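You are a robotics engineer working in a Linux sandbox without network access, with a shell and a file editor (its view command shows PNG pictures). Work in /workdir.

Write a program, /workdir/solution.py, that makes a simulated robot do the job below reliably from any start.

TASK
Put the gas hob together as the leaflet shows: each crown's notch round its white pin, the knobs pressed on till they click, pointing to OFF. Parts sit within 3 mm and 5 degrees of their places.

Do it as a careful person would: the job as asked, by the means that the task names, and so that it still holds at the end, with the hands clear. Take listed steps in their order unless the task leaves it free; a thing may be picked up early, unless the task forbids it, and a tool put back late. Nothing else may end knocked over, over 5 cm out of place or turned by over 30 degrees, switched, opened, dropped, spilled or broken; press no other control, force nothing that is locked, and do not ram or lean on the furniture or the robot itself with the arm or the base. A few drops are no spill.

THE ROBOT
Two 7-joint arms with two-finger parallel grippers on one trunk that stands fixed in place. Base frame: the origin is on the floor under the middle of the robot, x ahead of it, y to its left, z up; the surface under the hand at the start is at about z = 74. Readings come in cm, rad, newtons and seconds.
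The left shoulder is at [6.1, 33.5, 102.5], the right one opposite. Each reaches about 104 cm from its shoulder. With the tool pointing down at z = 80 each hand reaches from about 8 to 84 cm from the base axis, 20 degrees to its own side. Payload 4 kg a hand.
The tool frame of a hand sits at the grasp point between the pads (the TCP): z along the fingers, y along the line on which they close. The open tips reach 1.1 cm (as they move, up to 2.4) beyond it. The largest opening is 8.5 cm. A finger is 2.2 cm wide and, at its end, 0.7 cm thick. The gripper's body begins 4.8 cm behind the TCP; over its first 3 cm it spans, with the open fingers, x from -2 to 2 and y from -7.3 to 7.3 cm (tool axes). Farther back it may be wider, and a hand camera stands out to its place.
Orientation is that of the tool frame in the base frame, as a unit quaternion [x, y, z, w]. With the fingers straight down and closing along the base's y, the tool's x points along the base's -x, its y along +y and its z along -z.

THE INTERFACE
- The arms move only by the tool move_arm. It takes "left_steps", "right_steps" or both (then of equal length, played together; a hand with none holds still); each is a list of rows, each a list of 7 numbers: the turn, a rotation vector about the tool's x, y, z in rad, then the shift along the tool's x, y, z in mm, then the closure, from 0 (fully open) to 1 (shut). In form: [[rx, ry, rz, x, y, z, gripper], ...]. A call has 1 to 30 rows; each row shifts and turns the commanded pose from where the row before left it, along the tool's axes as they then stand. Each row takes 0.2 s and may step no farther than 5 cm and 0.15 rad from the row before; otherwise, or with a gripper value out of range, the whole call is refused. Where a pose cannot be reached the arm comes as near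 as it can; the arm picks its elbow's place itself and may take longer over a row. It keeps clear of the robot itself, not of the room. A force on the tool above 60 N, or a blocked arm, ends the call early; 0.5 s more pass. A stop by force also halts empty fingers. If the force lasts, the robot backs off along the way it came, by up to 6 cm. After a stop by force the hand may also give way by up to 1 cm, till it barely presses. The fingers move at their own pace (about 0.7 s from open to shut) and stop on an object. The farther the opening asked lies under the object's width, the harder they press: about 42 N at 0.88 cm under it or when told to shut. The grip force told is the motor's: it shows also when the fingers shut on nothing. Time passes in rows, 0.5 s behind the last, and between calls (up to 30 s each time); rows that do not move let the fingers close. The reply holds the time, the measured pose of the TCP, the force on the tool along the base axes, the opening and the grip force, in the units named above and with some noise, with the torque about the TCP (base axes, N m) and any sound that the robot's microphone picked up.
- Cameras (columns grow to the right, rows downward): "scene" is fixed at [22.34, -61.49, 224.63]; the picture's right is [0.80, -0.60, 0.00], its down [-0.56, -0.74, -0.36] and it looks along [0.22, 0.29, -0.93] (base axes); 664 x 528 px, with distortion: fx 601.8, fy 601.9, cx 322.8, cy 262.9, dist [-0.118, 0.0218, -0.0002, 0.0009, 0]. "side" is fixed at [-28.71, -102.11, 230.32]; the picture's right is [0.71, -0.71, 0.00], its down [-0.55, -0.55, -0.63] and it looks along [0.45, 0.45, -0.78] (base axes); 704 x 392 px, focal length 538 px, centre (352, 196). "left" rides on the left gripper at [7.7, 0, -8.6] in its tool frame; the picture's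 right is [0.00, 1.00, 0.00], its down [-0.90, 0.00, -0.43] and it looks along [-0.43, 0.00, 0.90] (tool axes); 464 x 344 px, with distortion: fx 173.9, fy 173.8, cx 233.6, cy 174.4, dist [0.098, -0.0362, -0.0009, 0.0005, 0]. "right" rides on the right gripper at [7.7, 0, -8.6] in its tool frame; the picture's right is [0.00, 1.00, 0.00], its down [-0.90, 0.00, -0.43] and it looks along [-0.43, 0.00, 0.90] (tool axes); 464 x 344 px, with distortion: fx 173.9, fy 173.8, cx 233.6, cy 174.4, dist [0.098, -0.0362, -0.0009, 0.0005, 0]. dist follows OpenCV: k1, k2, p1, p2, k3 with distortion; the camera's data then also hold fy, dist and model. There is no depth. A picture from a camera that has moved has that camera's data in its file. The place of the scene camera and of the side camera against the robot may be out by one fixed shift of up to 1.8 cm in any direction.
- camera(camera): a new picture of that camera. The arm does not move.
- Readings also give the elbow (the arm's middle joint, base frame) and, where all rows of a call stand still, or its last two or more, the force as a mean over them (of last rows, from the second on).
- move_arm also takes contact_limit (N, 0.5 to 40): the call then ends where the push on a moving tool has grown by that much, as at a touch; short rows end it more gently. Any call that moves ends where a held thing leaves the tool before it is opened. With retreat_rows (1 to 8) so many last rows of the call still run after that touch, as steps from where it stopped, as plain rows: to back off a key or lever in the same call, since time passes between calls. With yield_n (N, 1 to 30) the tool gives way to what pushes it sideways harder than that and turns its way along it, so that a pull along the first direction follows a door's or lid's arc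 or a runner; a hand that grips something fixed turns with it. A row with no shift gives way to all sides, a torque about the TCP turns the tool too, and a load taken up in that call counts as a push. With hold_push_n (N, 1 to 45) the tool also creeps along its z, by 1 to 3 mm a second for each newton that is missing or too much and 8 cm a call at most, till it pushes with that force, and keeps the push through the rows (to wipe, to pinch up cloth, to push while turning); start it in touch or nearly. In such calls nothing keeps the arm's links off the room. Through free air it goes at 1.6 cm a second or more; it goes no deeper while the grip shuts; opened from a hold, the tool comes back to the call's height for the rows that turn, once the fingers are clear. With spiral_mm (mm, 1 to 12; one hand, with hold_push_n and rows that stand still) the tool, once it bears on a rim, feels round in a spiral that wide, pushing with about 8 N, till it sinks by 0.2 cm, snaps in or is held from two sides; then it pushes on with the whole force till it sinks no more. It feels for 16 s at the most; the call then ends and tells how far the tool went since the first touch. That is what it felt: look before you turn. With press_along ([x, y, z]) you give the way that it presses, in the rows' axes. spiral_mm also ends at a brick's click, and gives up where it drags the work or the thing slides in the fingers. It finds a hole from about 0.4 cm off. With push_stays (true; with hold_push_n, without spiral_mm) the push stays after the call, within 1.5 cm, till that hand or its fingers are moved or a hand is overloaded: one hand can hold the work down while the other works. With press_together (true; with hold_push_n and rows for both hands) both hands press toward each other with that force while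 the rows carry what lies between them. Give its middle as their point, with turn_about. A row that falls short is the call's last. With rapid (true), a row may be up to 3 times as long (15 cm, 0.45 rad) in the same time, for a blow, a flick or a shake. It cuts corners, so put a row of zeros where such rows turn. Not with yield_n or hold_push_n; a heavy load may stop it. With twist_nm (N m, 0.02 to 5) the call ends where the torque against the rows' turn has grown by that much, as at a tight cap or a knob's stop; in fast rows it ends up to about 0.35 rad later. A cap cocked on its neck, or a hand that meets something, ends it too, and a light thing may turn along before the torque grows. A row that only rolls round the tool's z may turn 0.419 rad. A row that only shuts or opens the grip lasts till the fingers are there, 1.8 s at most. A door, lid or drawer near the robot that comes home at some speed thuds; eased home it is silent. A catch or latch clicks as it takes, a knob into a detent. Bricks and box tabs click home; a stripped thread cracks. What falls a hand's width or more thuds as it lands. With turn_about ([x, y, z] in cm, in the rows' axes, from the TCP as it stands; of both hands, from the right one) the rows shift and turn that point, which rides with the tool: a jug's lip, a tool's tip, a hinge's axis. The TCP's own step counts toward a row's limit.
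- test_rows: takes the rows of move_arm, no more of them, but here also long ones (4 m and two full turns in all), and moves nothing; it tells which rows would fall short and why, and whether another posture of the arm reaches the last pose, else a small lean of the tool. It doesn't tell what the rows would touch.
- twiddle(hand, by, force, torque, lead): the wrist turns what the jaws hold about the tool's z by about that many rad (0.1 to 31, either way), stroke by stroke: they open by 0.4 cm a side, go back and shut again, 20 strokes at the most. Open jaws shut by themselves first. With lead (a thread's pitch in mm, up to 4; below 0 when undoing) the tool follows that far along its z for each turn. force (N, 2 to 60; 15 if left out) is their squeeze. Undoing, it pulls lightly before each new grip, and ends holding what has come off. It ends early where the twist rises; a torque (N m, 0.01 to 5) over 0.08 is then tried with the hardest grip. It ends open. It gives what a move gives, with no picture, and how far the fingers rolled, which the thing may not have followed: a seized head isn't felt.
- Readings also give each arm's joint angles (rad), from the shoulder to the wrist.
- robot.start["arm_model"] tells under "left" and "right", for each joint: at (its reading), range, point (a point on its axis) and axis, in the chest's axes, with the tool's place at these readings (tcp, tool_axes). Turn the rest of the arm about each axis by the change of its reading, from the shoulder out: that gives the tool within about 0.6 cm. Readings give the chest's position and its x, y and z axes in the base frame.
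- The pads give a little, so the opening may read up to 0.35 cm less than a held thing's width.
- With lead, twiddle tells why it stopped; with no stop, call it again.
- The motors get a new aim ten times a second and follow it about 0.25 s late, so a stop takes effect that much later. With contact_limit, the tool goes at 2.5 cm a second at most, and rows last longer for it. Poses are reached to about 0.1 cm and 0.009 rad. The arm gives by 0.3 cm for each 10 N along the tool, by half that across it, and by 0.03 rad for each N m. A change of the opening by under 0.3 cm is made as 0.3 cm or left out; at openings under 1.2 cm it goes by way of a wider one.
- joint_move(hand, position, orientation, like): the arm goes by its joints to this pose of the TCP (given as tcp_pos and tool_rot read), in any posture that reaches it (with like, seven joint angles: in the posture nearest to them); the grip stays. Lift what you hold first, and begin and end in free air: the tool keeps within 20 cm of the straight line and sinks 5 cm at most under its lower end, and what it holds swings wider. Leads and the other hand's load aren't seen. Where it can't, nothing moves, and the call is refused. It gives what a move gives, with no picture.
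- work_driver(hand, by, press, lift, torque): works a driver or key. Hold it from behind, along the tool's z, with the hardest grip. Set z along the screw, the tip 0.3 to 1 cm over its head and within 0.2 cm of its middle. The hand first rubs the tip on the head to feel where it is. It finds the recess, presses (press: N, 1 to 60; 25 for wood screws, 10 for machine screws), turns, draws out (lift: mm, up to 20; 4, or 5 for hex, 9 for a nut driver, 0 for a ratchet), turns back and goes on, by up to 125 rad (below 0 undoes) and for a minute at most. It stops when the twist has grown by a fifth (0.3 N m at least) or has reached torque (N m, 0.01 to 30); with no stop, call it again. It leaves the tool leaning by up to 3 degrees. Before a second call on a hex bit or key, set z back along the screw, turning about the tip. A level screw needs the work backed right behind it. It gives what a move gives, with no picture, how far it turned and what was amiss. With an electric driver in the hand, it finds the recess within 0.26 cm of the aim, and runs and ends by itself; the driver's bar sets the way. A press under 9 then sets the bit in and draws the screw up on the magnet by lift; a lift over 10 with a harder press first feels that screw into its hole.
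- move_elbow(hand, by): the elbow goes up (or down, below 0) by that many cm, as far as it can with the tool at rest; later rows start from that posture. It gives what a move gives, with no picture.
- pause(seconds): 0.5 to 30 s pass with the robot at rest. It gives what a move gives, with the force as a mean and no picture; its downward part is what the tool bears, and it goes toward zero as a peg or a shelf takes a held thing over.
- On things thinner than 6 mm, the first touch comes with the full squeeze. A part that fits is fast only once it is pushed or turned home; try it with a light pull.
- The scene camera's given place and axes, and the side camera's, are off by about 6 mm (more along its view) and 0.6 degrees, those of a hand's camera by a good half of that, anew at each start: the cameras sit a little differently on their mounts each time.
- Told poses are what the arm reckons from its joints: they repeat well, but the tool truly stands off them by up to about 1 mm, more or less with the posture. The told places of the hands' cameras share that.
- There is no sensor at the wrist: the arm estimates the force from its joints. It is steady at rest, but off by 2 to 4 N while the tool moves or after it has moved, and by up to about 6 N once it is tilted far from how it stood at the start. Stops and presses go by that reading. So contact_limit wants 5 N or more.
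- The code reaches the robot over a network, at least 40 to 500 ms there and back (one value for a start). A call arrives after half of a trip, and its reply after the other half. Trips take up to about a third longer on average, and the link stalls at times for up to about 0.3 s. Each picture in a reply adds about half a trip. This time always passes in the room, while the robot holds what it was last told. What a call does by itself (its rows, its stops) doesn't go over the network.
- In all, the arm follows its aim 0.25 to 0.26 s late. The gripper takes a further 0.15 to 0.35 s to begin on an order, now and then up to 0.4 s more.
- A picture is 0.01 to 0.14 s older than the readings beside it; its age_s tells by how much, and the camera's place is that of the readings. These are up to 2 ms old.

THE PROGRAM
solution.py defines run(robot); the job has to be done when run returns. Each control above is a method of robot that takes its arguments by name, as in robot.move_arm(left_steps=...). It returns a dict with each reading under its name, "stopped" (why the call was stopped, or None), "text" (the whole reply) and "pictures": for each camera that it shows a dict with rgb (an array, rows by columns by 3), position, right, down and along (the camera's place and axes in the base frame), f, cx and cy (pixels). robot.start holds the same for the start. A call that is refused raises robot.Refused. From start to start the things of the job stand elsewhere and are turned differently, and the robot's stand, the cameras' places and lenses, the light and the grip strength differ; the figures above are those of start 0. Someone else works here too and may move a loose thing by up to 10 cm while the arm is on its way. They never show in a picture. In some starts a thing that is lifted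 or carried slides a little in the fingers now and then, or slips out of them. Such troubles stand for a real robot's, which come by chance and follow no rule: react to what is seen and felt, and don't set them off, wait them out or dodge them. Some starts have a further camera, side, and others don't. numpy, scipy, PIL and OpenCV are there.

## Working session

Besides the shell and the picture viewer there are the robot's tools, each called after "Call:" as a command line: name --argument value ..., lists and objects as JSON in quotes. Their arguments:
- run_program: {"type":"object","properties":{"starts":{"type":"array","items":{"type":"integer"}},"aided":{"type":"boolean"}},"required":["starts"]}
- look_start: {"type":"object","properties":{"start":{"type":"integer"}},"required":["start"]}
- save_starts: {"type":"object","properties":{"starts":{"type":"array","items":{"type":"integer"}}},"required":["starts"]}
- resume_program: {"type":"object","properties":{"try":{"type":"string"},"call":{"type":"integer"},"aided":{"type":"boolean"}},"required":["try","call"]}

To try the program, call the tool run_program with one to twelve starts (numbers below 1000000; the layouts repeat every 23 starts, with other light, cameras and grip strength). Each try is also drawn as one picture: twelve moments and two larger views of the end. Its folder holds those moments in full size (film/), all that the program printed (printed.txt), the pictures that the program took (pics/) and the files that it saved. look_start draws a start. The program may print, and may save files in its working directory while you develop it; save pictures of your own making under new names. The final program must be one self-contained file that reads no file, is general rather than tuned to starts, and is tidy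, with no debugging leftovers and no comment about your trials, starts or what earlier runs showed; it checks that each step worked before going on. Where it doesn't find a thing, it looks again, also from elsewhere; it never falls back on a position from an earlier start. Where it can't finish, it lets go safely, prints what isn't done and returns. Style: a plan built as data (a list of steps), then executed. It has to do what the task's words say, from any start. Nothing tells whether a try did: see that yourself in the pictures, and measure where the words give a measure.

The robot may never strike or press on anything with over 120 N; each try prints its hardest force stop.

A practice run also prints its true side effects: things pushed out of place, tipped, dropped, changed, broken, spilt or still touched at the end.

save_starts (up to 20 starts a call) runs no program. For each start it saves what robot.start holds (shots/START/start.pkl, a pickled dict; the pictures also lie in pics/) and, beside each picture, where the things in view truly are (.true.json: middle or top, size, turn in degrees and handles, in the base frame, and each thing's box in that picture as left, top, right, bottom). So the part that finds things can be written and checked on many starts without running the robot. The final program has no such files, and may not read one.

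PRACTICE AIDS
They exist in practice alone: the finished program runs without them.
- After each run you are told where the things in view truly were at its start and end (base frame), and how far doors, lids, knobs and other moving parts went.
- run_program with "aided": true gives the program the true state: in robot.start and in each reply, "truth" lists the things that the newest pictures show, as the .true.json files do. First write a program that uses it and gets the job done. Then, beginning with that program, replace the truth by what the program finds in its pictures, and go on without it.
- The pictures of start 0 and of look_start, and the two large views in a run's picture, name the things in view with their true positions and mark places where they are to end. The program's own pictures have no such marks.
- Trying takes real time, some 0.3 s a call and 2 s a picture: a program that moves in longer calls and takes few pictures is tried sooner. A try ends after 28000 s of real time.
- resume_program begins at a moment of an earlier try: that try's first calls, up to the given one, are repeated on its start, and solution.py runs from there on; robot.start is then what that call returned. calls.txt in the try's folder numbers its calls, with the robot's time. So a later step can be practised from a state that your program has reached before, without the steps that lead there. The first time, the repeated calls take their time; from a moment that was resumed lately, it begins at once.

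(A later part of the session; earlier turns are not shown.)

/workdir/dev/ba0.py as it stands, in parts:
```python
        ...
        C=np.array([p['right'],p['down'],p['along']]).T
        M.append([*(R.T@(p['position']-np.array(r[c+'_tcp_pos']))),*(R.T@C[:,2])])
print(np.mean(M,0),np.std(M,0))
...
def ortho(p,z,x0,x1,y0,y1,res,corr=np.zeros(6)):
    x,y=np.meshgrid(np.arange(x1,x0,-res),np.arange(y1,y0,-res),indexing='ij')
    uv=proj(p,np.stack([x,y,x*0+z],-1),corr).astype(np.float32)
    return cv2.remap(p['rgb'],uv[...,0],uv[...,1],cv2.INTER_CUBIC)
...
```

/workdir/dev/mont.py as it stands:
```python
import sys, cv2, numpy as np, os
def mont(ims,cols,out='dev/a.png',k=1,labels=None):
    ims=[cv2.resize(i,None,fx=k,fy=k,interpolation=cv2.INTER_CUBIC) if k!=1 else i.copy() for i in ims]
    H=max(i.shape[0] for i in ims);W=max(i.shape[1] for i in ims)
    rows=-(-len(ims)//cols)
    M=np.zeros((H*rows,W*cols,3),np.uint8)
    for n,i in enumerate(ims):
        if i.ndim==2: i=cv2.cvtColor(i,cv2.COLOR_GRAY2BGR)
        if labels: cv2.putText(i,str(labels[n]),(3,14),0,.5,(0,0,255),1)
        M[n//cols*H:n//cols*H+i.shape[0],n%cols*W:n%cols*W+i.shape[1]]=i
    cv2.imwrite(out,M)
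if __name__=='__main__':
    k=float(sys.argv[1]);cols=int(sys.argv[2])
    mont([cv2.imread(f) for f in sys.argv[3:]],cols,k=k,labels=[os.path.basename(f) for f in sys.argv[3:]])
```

View /workdir/dev/a.png

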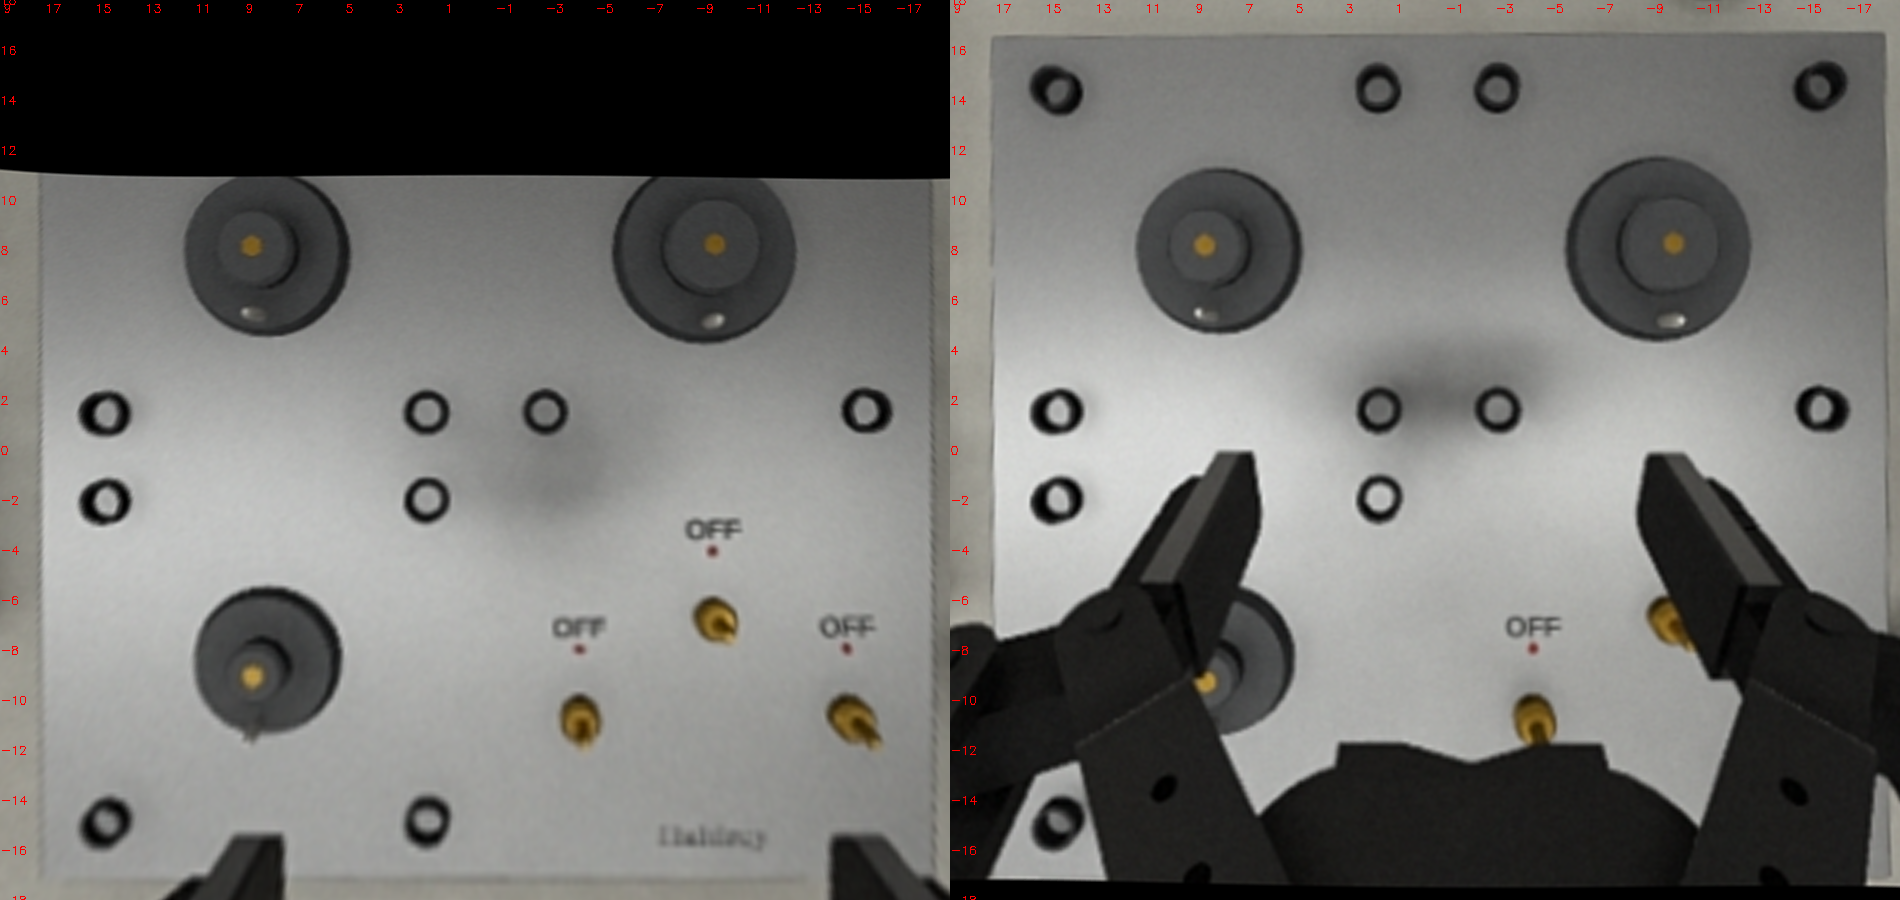

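```bash
cd /workdir; cat > dev/hobs.py <<'E'
from ba0 import *
import json
ims=[]
for s in range(23):
    d=pickle.load(open(f'shots/{s}/start.pkl','rb'))
    t=json.load(open(f'shots/{s}/pics/000_scene.true.json'))['things']
    c=[x for x in t if x['name']=='gas hob'][0]['centre']
    ims.append(ortho(d['pictures']['scene'],76,c[0]-19,c[0]+42,c[1]-30,c[1]+30,0.19)[:,:,::-1])
mont(ims,6,labels=range(23))
E
PYTHONPATH=dev python3 dev/hobs.py
```

```text
Traceback (most recent call last):
  File "/workdir/dev/hobs.py", line 1, in <module>
    from ba0 import *
  File "/workdir/dev/ba0.py", line 1, in <module>
    import pickle,sys,numpy as np,cv2
ModuleNotFoundError: No module named 'cv2'
```

View /workdir/dev/a.png

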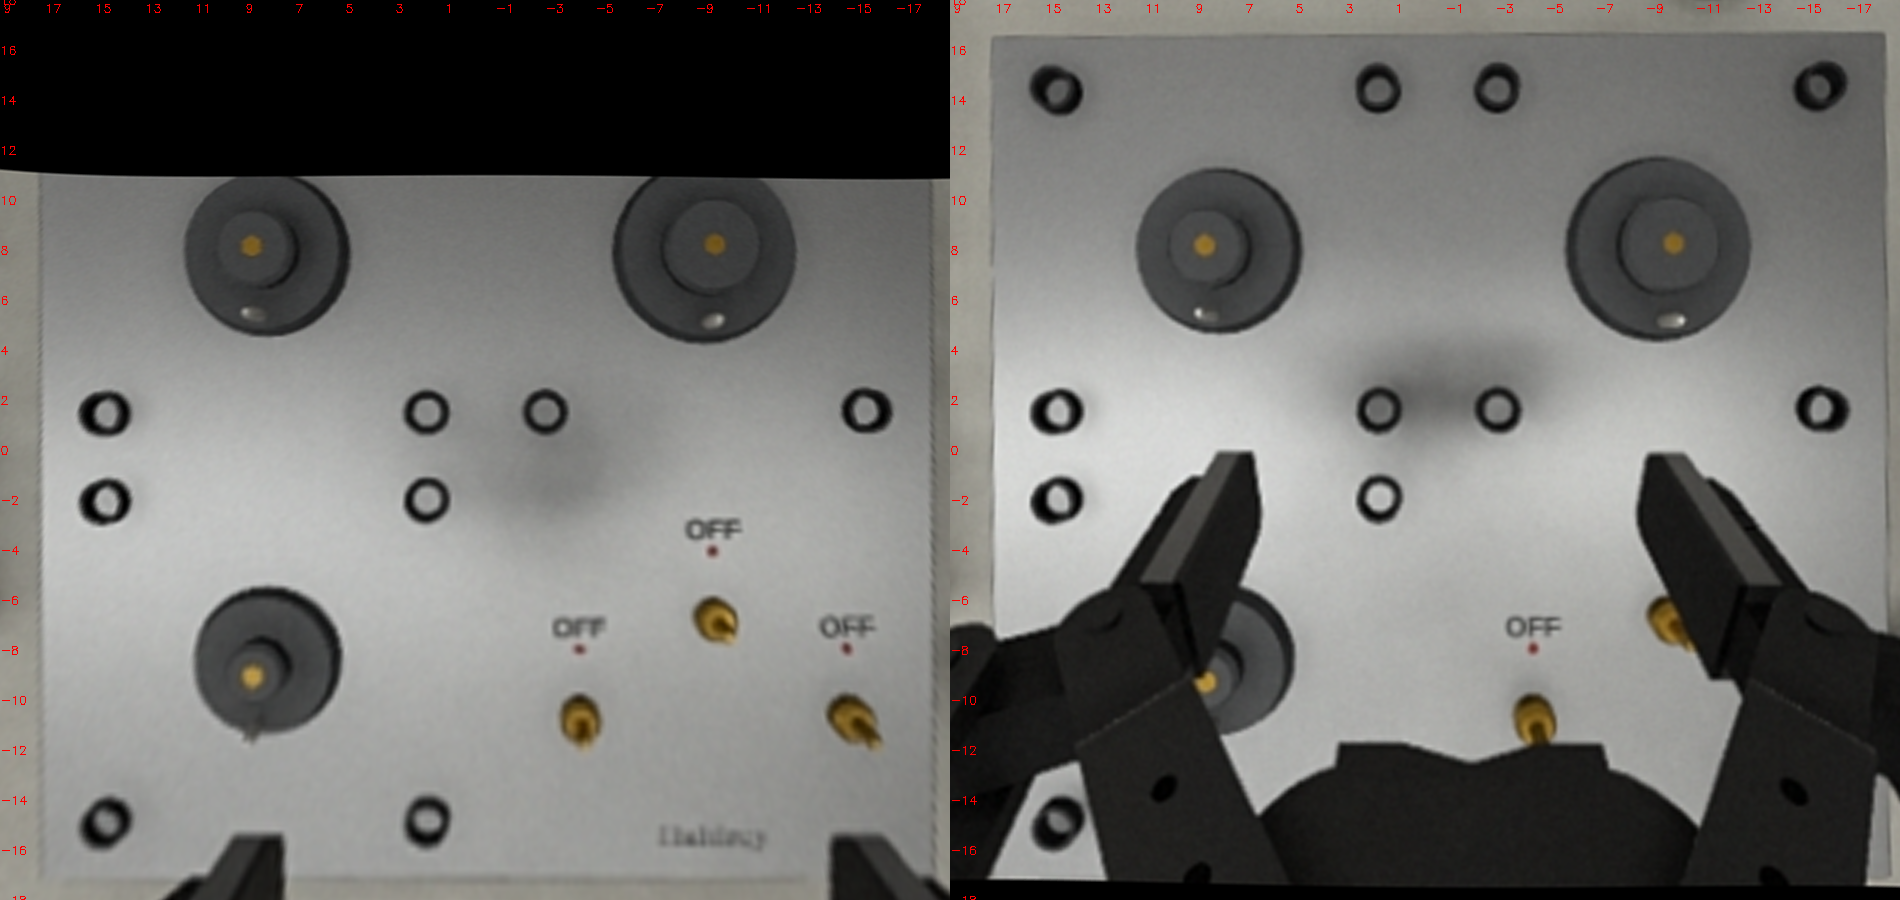

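```bash
cd /workdir; python3 dev/hobs.py && echo ok
```

```text
[ 7.686  0.02  -8.592 -0.431  0.001  0.902] [0.049 0.075 0.022 0.001 0.001 0.001]
ok
```

View /workdir/dev/a.png

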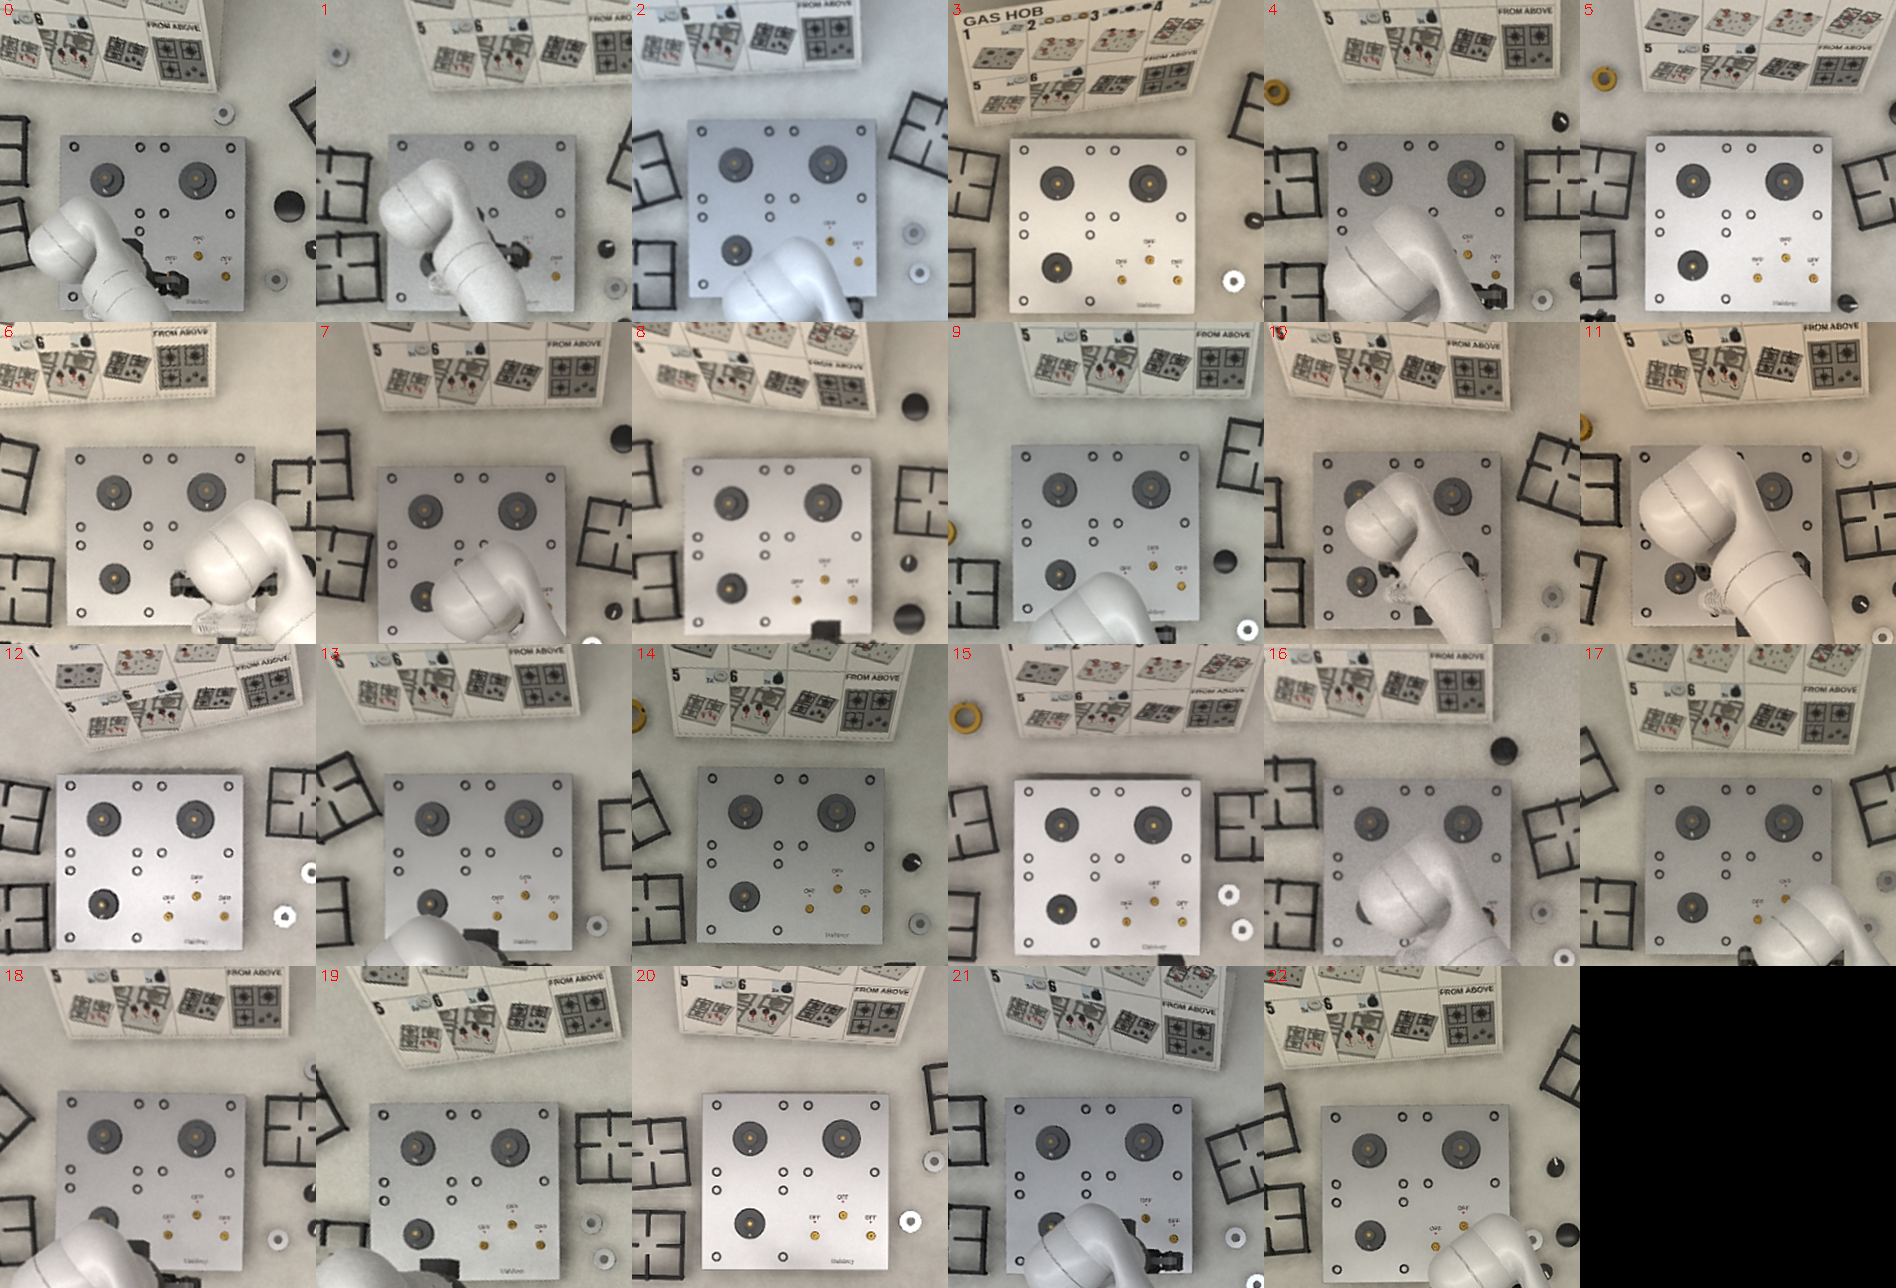

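```bash
cd /workdir; cat > dev/fit0.py <<'E'
import pickle,sys,numpy as np,cv2
from scipy.spatial.transform import Rotation as Rot
from scipy.optimize import least_squares
from scipy.ndimage import map_coordinates
from mont import mont
np.set_printoptions(precision=3,suppress=True,linewidth=170)
def rz(a): return np.array([[np.cos(a),-np.sin(a),0],[np.sin(a),np.cos(a),0],[0,0,1]])
def cam(p,X,corr):
    C=np.array([p['right'],p['down'],p['along']]).T
    x=((X-p['position'])@C-corr[3:])@Rot.from_rotvec(corr[:3]).as_matrix()
    return x[...,:2]/np.maximum(x[...,2:],.5)
def dist(p,n):
    a,b=n[...,0],n[...,1]
    k1,k2,p1,p2,k3=p.get('dist',np.zeros(5));r=np.minimum(a*a+b*b,3.2);f=1+r*(k1+r*(k2+r*k3))
    return np.stack([p['f']*(a*f+2*p1*a*b+p2*(r+2*a*a))+p['cx'],p.get('fy',p['f'])*(b*f+p1*(r+2*b*b)+2*p2*a*b)+p['cy']],-1)
def proj(p,X,corr=np.zeros(6)): return dist(p,cam(p,X,corr))
def ortho(p,z,x0,x1,y0,y1,res,corr=np.zeros(6)):
    x,y=np.meshgrid(np.arange(x1,x0,-res),np.arange(y1,y0,-res),indexing='ij')
    uv=proj(p,np.stack([x,y,x*0+z],-1),corr).astype(np.float32)
    return cv2.remap(p['rgb'],uv[...,0],uv[...,1],cv2.INTER_CUBIC)
def lathe(prof,c=(0,0),n=32):
    a=np.arange(n)*2*np.pi/n
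    return [np.concatenate([np.c_[c[0]+r*np.cos(a),c[1]+r*np.sin(a),np.full(n,z)] for r,z in prof])]
def ring(ri,ro,z0,z1,c=(0,0),n=20,a0=0,a1=2*np.pi,zi=None):
    A=np.linspace(a0,a1,n+1);zi=z1 if zi is None else zi
    return [np.array([[c[0]+r*np.cos(a),c[1]+r*np.sin(a),z] for a in A[i:i+2] for r,z in((ri,z0),(ri,zi),(ro,z0),(ro,z1))]) for i in range(n)]
def box(x0,x1,y0,y1,z0,z1): return [np.array([[x,y,z] for x in(x0,x1) for y in(y0,y1) for z in(z0,z1)],float)]
GM=np.zeros((344,464),np.uint8)
cv2.fillPoly(GM,[np.array([(0,344),(0,320),(55,255),(115,245),(140,205),(165,198),(188,198),(190,240),(175,290),(200,290),(300,290),(305,270),(293,225),(296,198),(325,198),(350,215),(375,245),(425,255),(464,300),(464,344)])],1)
def outline(p,pieces,corr,free=2.5):
    V=np.concatenate(pieces);N=(cam(p,V,corr)*p['f']).astype(np.float32)
    if np.abs(N).max()>900: return None
    lo=N.min(0)-8;S=4;M=np.zeros(tuple((np.ceil((N.max(0)+8-lo)*S)).astype(int)[::-1]),np.uint8)
    ia=[];ib=[];o=0
    for q in pieces:
        h=cv2.convexHull(N[o:o+len(q)],returnPoints=False)[:,0]+o;o+=len(q)
        cv2.fillConvexPoly(M,np.round((N[h]-lo)*S*8).astype(np.int32),1,shift=3)
        ia+=list(h);ib+=list(np.roll(h,-1))
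    ia=np.array(ia);ib=np.array(ib);l=np.linalg.norm(N[ib]-N[ia],axis=1)
    k=np.where(l>.3,np.maximum(1,np.round(l/1.5)),0).astype(int);e=np.repeat(np.arange(len(l)),k)
    t=(np.arange(len(e))-np.repeat(np.cumsum(k)-k,k)+.5)/k[e];ia=ia[e];ib=ib[e]
    X=V[ia]+(V[ib]-V[ia])*t[:,None];P=cam(p,X,corr)*p['f'];d=(N[ib]-N[ia])/l[e,None];n=np.c_[d[:,1],-d[:,0]]
    at=lambda s:M[tuple(np.round((P+n*s-lo)*S).astype(int).T[::-1])]>0
    ok=~at(.6)&~at(1.5)&~at(free)&at(-.6)&at(-1.5)
    uv=dist(p,P/p['f']);tg=dist(p,(P+d*.1)/p['f'])-uv;tg/=np.linalg.norm(tg,axis=1)[:,None]+1e-9;n=np.c_[tg[:,1],-tg[:,0]]
    H,W=p['rgb'].shape[:2]
    ok&=(uv[:,0]>5)&(uv[:,0]<W-6)&(uv[:,1]>5)&(uv[:,1]<H-6)&((P**2).sum(1)<(1.7*p['f'])**2)
    ui=np.clip(uv.astype(int),0,[W-1,H-1]);ok&=GM[ui[:,1],ui[:,0]]==0
    return ia[ok],ib[ok],t[ok],uv[ok],n[ok]
def chan(p,kind):
    if kind not in p:
        I=p['rgb'].astype(np.float32)
        p[kind]={'dark':I.mean(2),'light':-I.mean(2),'any':I.mean(2),'brass':I[...,2]-I[...,0],'red':I[...,1]-I[...,0]}[kind]
    return p[kind]
def search(p,kind,uv,n,rng):
    s=np.arange(-rng-1,rng+1.01,.25);Q=uv[:,None]+n[:,None]*s[None,:,None]
    I=map_coordinates(chan(p,kind),[Q[...,1],Q[...,0]],order=1,mode='nearest')
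    G=I[:,6:]-I[:,:-6];sg=s[3:-3]
    if kind=='any':G=np.abs(G)
    j=np.argmax(G*(1-.3*(sg/rng)**2),1);g=G[np.arange(len(j)),j]
    w=np.maximum(G-.6*g[:,None],0)*(np.abs(sg[None]-sg[j][:,None])<1.6)
    off=(w*sg).sum(1)/(w.sum(1)+1e-9)
    return off,(g>(8 if kind=='any' else 12))&(j>0)&(j<len(sg)-1)
def fit(views,build,par,free,ranges=(6,4,3,2,2,2),show=None,prior=None):
    """build(par)-> list of (kind,pieces in world); par['c'+cam] 6-vector"""
    par={k:np.array(v,float) for k,v in par.items()}
    def un(x):
        q=dict(par);o=0
        for k in free: m=par[k].size;q[k]=x[o:o+m].reshape(par[k].shape);o+=m
        return q
    for rng in ranges:
        obs=[];G=build(par)
        for vi,(c,p) in enumerate(views):
            for gi,(kind,pieces) in enumerate(G):
                if p.get('only') and gi not in p['only']: continue
                o=outline(p,pieces,par[c])
                if o is None or len(o[0])==0: continue
                ia,ib,t,uv,n=o;off,ok=search(p,kind,uv,n,rng)
                obs.append((vi,gi,ia[ok],ib[ok],t[ok],(uv+n*off[:,None])[ok],n[ok]))
        x0=np.concatenate([par[k].ravel() for k in free])
        def res(x):
            q=un(x);V=[np.concatenate(g[1]) for g in build(q)];r=[]
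            for vi,gi,ia,ib,t,uv,n in obs:
                c,p=views[vi];v=V[gi]
                r.append(((proj(p,v[ia]+(v[ib]-v[ia])*t[:,None],q[c])-uv)*n).sum(1))
            return np.concatenate(r+[(x-x0)*.3])
        s=least_squares(res,x0,loss='cauchy',f_scale=max(.3,rng/5),max_nfev=8);par=un(s.x)
    print('n',len(s.fun),'mad',np.median(np.abs(s.fun)))
    for k in free: print(' ',k,par[k])
    if show:
        ims=[];G=build(par)
        for c,p in views:
            U=[o[3] for o in (outline(p,g[1],par[c]) for g in G) if o is not None]
            U=np.concatenate(U);lo=np.maximum(U.min(0)-10,0).astype(int);hi=(U.max(0)+10).astype(int)
            k=show/max(hi-lo)
            im=cv2.warpAffine(np.ascontiguousarray(p['rgb'][:,:,::-1]),np.array([[k,0,-lo[0]*k],[0,k,-lo[1]*k]]),(show,show),flags=cv2.INTER_CUBIC)
            im=(255*(im/255.)**.7).astype(np.uint8)
            for u in (U-lo)*k: cv2.circle(im,tuple(np.round(u).astype(int)),1,(0,255,0),-1)
            ims.append(im)
        mont(ims,min(len(ims),1900//show))
    return par
def load(run):
    return pickle.load(open(f'runs/{run}/log.pkl','rb'))
E
cat > dev/m_hob.py <<'E'
from fit0 import *
L=load('006_start0')
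views=[(L[i][1],L[i][3]) for i in (2,3,4,5,6,7,8,9,10,11,12,13,14,15)]
def build(q):
    G=[];R=rz(q['pose'][3]);T=q['pose'][:3]
    for b,rb in zip(q['bur'].reshape(3,2),q['rb']):
        for i in(-1,1):
            for j in(-1,1): G.append(('dark',ring(q['so'][0],q['so'][1],0,q['so'][2],b+np.array([i,j])*q['half'],n=12)))
        G.append(('dark',lathe([(rb,0),(rb-q['bs'][1],q['bs'][0])],b)))
        G.append(('brass',lathe([(q['jet'][0],q['jet'][1]-.02),(q['jet'][0],q['jet'][1])],b,12)))
    for s in q['sp'].reshape(3,2):
        d=q['sd'];G.append(('brass',lathe([(d[0],0),(d[0],d[1])],s,16)+lathe([(d[2],d[1]),(d[2],d[3])],s,16)))
        G.append(('red',lathe([(q['dot'][1],0)],s+[q['dot'][0],0],12)))
    return [(k,[v@R.T+T for v in P]) for k,P in G]
par=dict(right=np.zeros(6),pose=[65,-20,77,0],bur=[7.9,8.3,7.9,-8.8,-8.3,8.3],rb=[3.2,3.6,2.9],so=[.6,.9,.5],half=6.4,bs=[.5,.1],jet=[.35,1.6],sp=[-10.4,-4,-6.5,-9.2,-10.4,-14.4],sd=[.8,.6,.3,3.0],dot=[2.6,.2])
if __name__=='__main__':
    par=fit(views[:6],build,par,['right','pose'],(8,5,3))
    par=fit(views,build,par,['right','pose'],(5,3))
    par=fit(views,build,par,list(par),(4,3,2,2),show=380)
    pickle.dump(par,open('dev/hob.pkl','wb'))
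E
time python3 dev/m_hob.py
```

```text
n 5443 mad 0.6347135996984994
  right [ 0.003 -0.005  0.007 -0.403 -0.141 -0.311]
  pose [ 65.344 -19.729  77.455  -0.007]
n 10529 mad 0.9494638843795876
  right [ 0.001  0.003  0.004 -0.609 -0.141 -0.522]
  pose [ 65.342 -19.723  77.786  -0.005]
n 11002 mad 0.18461974621182758
  right [ 0.001 -0.001  0.004 -0.488 -0.075 -0.359]
  pose [ 65.318 -19.701  77.959  -0.   ]
  bur [ 7.705  8.198  7.71  -8.819 -8.106  8.196]
  rb [3.244 3.599 2.888]
  so [0.561 0.895 0.409]
  half 6.203788533348013
  bs [0.579 0.277]
  jet [0.362 1.452]
  sp [-10.311  -3.916  -6.503  -9.114 -10.319 -14.324]
  sd [0.683 0.718 0.248 2.009]
  dot [2.548 0.212]
real	0m25.231s
user	0m31.034s
sys	0m0.175s
```

View /workdir/dev/a.png

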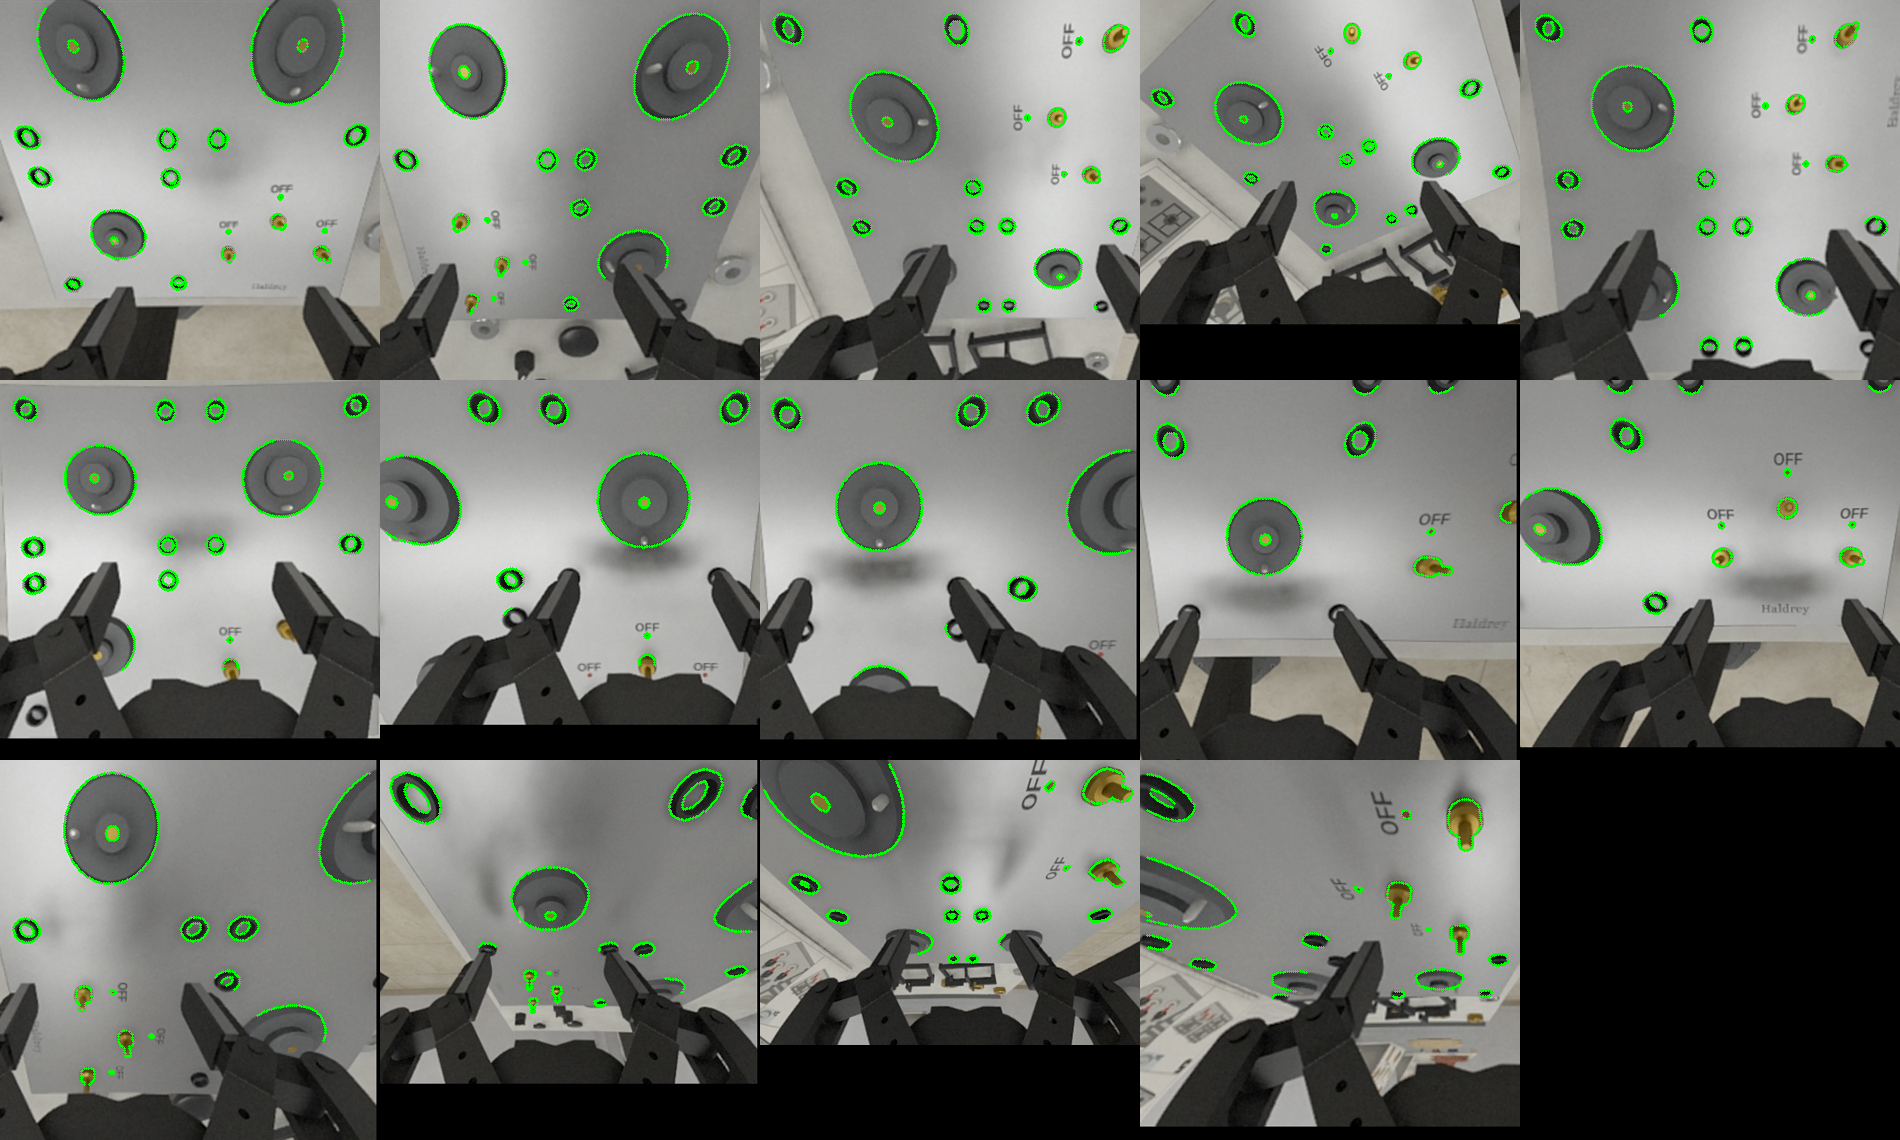

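```bash
cd /workdir; python3 - <<'E'
import sys; sys.path.insert(0,'dev')
from fit0 import *
L=load('006_start0')
hp=pickle.load(open('dev/hob.pkl','rb'))
def crop(i,X,w,k=None):
    p=L[i][3];c=hp['right'] if L[i][1]=='right' else np.zeros(6)
    u=proj(p,np.array(X,float),c);k=470/(2*w)
    im=cv2.warpAffine(np.ascontiguousarray(p['rgb'][:,:,::-1]),np.array([[k,0,-(u[0]-w)*k],[0,k,-(u[1]-w)*k]]),(470,470),flags=cv2.INTER_CUBIC)
    return (255*(im/255.)**.65).astype(np.uint8)
mont([crop(18,[50,-59.8,75.4],45),crop(17,[50,-59.8,75.4],30),crop(16,[61.1,-50.2,75.4],45),crop(19,[55.5,-72.1,74.7],60),
 crop(16,[55.2,-43,74.5],35),crop(17,[55.2,-43,74.5],40),crop(14,[58.8,-28.8,79],50),crop(15,[55,-34,79],35),
 crop(28,[62.6,10.8,76],130),crop(29,[62.6,10.8,76],130),crop(30,[68.2,24.3,75],50),crop(32,[49.3,34.1,75],45)],4)
E
```

```text
(no output)
```

View /workdir/dev/a.png

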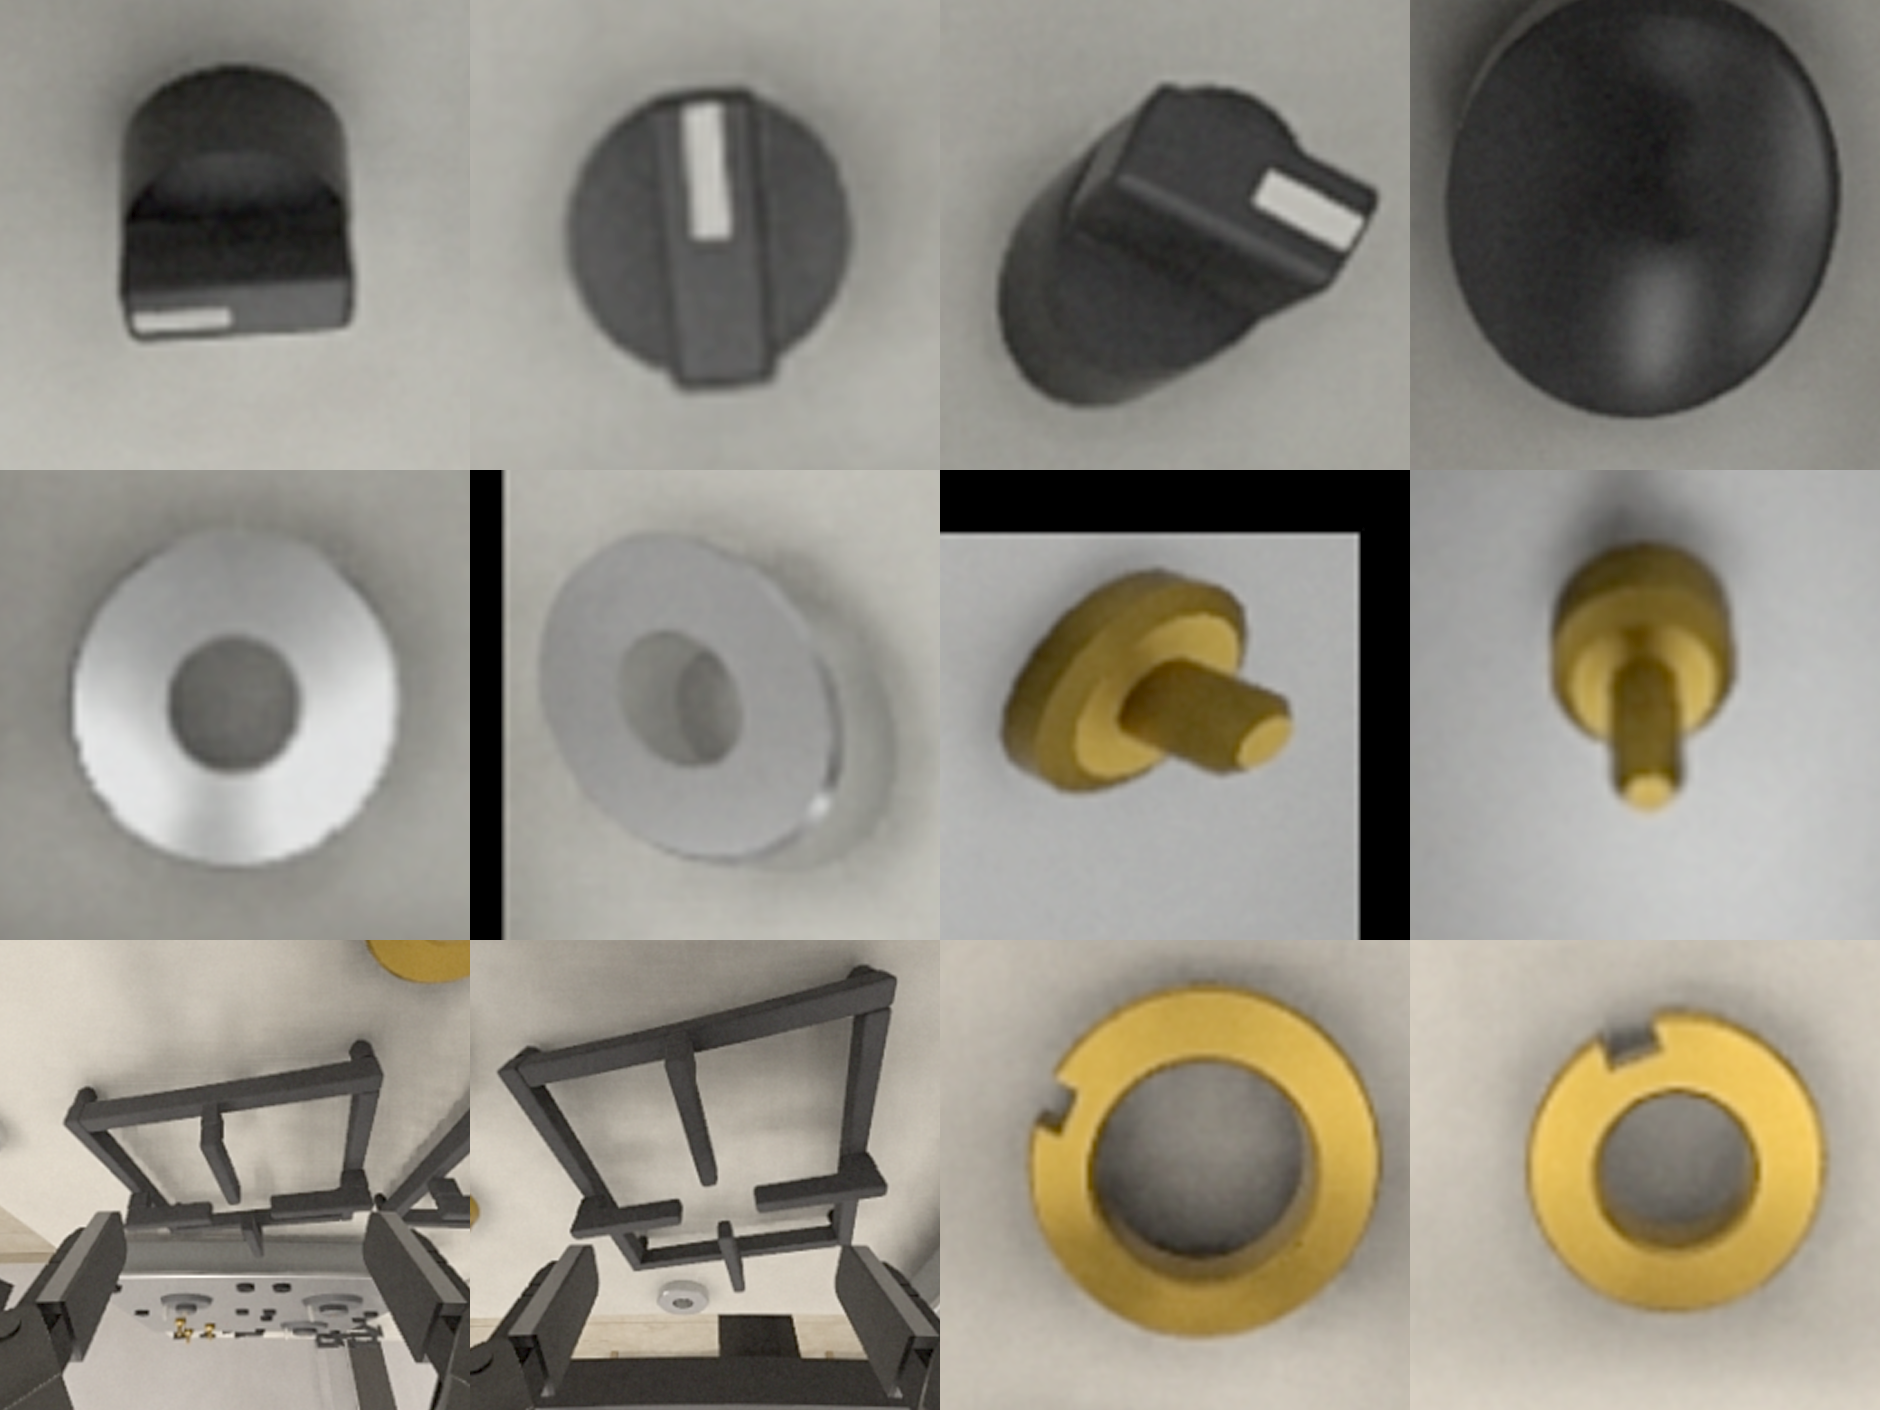

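```bash
cd /workdir; cat > dev/m_parts.py <<'E'
from fit0 import *
import m_hob
L=load('006_start0');hp=pickle.load(open('dev/hob.pkl','rb'))
V=lambda *I:[(L[i][1],L[i][3]) for i in I]
def put(P,x,y,yaw,z=74): return [v@rz(yaw).T+[x,y,z] for v in P]
what=sys.argv[1]
if what=='knob':
    def build(q):
        d=q['d'];P=lathe([(d[0],0),(d[1],d[2])])+box(-d[3],d[3],-d[4],d[4],d[2],d[5])
        m=q['m'];W=box(m[0],m[1],-m[2],m[2],d[5]-.001,d[5])
        return [(k,put(Q,*p,z=q['z'])) for p in q['p'].reshape(-1,3) for k,Q in(('dark',P),('light',W))]
    fit(V(16,17,18,19,20),build,dict(right=hp['right'],z=74,d=[1.7,1.5,1.5,1.5,.5,2.9],m=[0,1.4,.2],p=[50,-59.8,np.radians(5),63.8,-57.4,np.radians(55),61.1,-50.2,np.radians(246)]),['d','m','p'],show=470)
if what=='cap':
    def build(q):
        d=q['d']
        return [('dark',put(lathe([(r,d[0]),(r,d[1]),(r*.6,d[2]),(.1,1.4)])+lathe([(r-d[3],0),(r-d[3],d[0])]),*p,0)) for p,r in zip(q['p'].reshape(-1,2),q['r'])]
    fit(V(8,11,17,18,19,20),build,dict(right=hp['right'],d=[.5,1.,1.3,1.4],r=[2.3,2.65,3],p=[55.5,-72.1,67.5,-68.8,69.2,-45.5]),['d','r','p'],show=470)
if what=='bezel':
    def build(q):
        d=q['d'];return [('any',put(ring(d[0],d[1],d[2]-.001,d[2]),*q['p'],0))]
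    fit(V(11,16,17),build,dict(right=hp['right'],d=[.8,2,.9],p=[55.2,-43]),['d','p'],ranges=(3,2,2,2),show=470)
if what=='boss':
    def build(q):
        d=q['d'];G=[]
        for b,r,pr in zip(([73.02,-11.5],[73.03,-28.52],[57.21,-11.5]),q['r'],q['pr']):
            G.append(('any',lathe([(r,77.96+d[0])],b)))
            G.append(('light',lathe([(d[1],78.56),(d[1],77.96+d[2]),(d[1]*.5,77.96+d[2]+d[1]*.8)],[b[0]-pr,b[1]],12)))
        return G
    fit(V(3,4,7,8,9,10,12,13,14),build,dict(right=hp['right'],d=[1.4,.25,1.7],r=[1.4,1.75,1.05],pr=[2.4,2.75,2.05]),['d','r','pr'],ranges=(3,2,2,2),show=470)
if what=='left':
    def build(q):
        d=q['d'];h=d[0];P=[]
        for k in range(4):
            Q=box(h-d[1],h+d[1],-h-d[1],h+d[1],d[2],d[3])+lathe([(d[4],0),(d[4],d[2])],(h,h),8)
            Q+=box(h-d[5],h+d[6],-d[7],d[7],d[3],d[9])+box(d[10],h,-d[7],d[7],d[8],d[9])
            P+=[v@rz(k*np.pi/2).T for v in Q]
        G=[('dark',put(P,*p)) for p in q['p'].reshape(-1,3)]
        for p,ro,ri in zip(q['c'].reshape(-1,2),q['ro'],q['ri']): G.append(('brass',put(ring(ri,ro,0,q['h'],n=28),*p,0)))
        if q['hob']: G+=m_hob.build(hp)
        return G
    par=dict(left=np.zeros(6),hob=1,d=[6.2,.4,1.5,2.3,.4,.4,.4,.3,3.6,4.6,1.6],p=[62.6,10.8,np.radians(12),79.3,11.3,0],c=[68.2,24.3,59,27.3,49.3,34.1],ro=[3,2.65,2.3],ri=[1.85,1.5,1.15],h=1.6)
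    par=fit(V(26,27,29,30,31,32),build,par,['left'],ranges=(8,5,3))
    par['hob']=0
    par=fit(V(26,27,28,29,30,31,32),build,par,['d','ro','ri','h','p','c'],ranges=(6,4,3,2,2),show=470)
E
for w in boss bezel cap knob; do echo $w; python3 dev/m_parts.py $w; cp dev/a.png dev/o_$w.png; done;  python3 dev/m_parts.py left
```

```text
boss
n 997 mad 0.32666532181734853
  d [0.983 0.23  1.79 ]
  r [1.338 1.714 0.96 ]
  pr [2.458 2.827 2.1  ]
bezel
n 397 mad 0.2748360216657328
  d [0.855 2.027 0.87 ]
  p [ 55.197 -43.003]
cap
n 734 mad 0.13513026937128003
  d [0.542 1.249 1.3   1.07 ]
  r [2.287 2.668 2.987]
  p [ 55.553 -72.137  67.608 -68.863  69.275 -45.548]
knob
n 1130 mad 0.17886239110237612
  d [1.709 1.595 1.536 1.505 0.48  2.868]
  m [0.077 1.362 0.181]
  p [ 49.987 -59.836   0.107  63.854 -57.386   0.973  61.075 -50.225   4.299]
n 7442 mad 0.618642753292966
  left [ 0.008  0.002 -0.002 -0.514  0.114  0.618]
n 7880 mad 0.30211712128284396
  d [6.195 0.375 1.352 2.393 0.361 0.756 0.338 0.324 3.574 4.598 1.665]
  ro [2.96  2.593 2.235]
  ri [1.946 1.614 1.264]
  h 1.5880126493703401
  p [62.618 10.758  0.214 79.077 11.269 -0.007]
  c [68.138 24.332 58.929 27.315 49.303 34.116]
```

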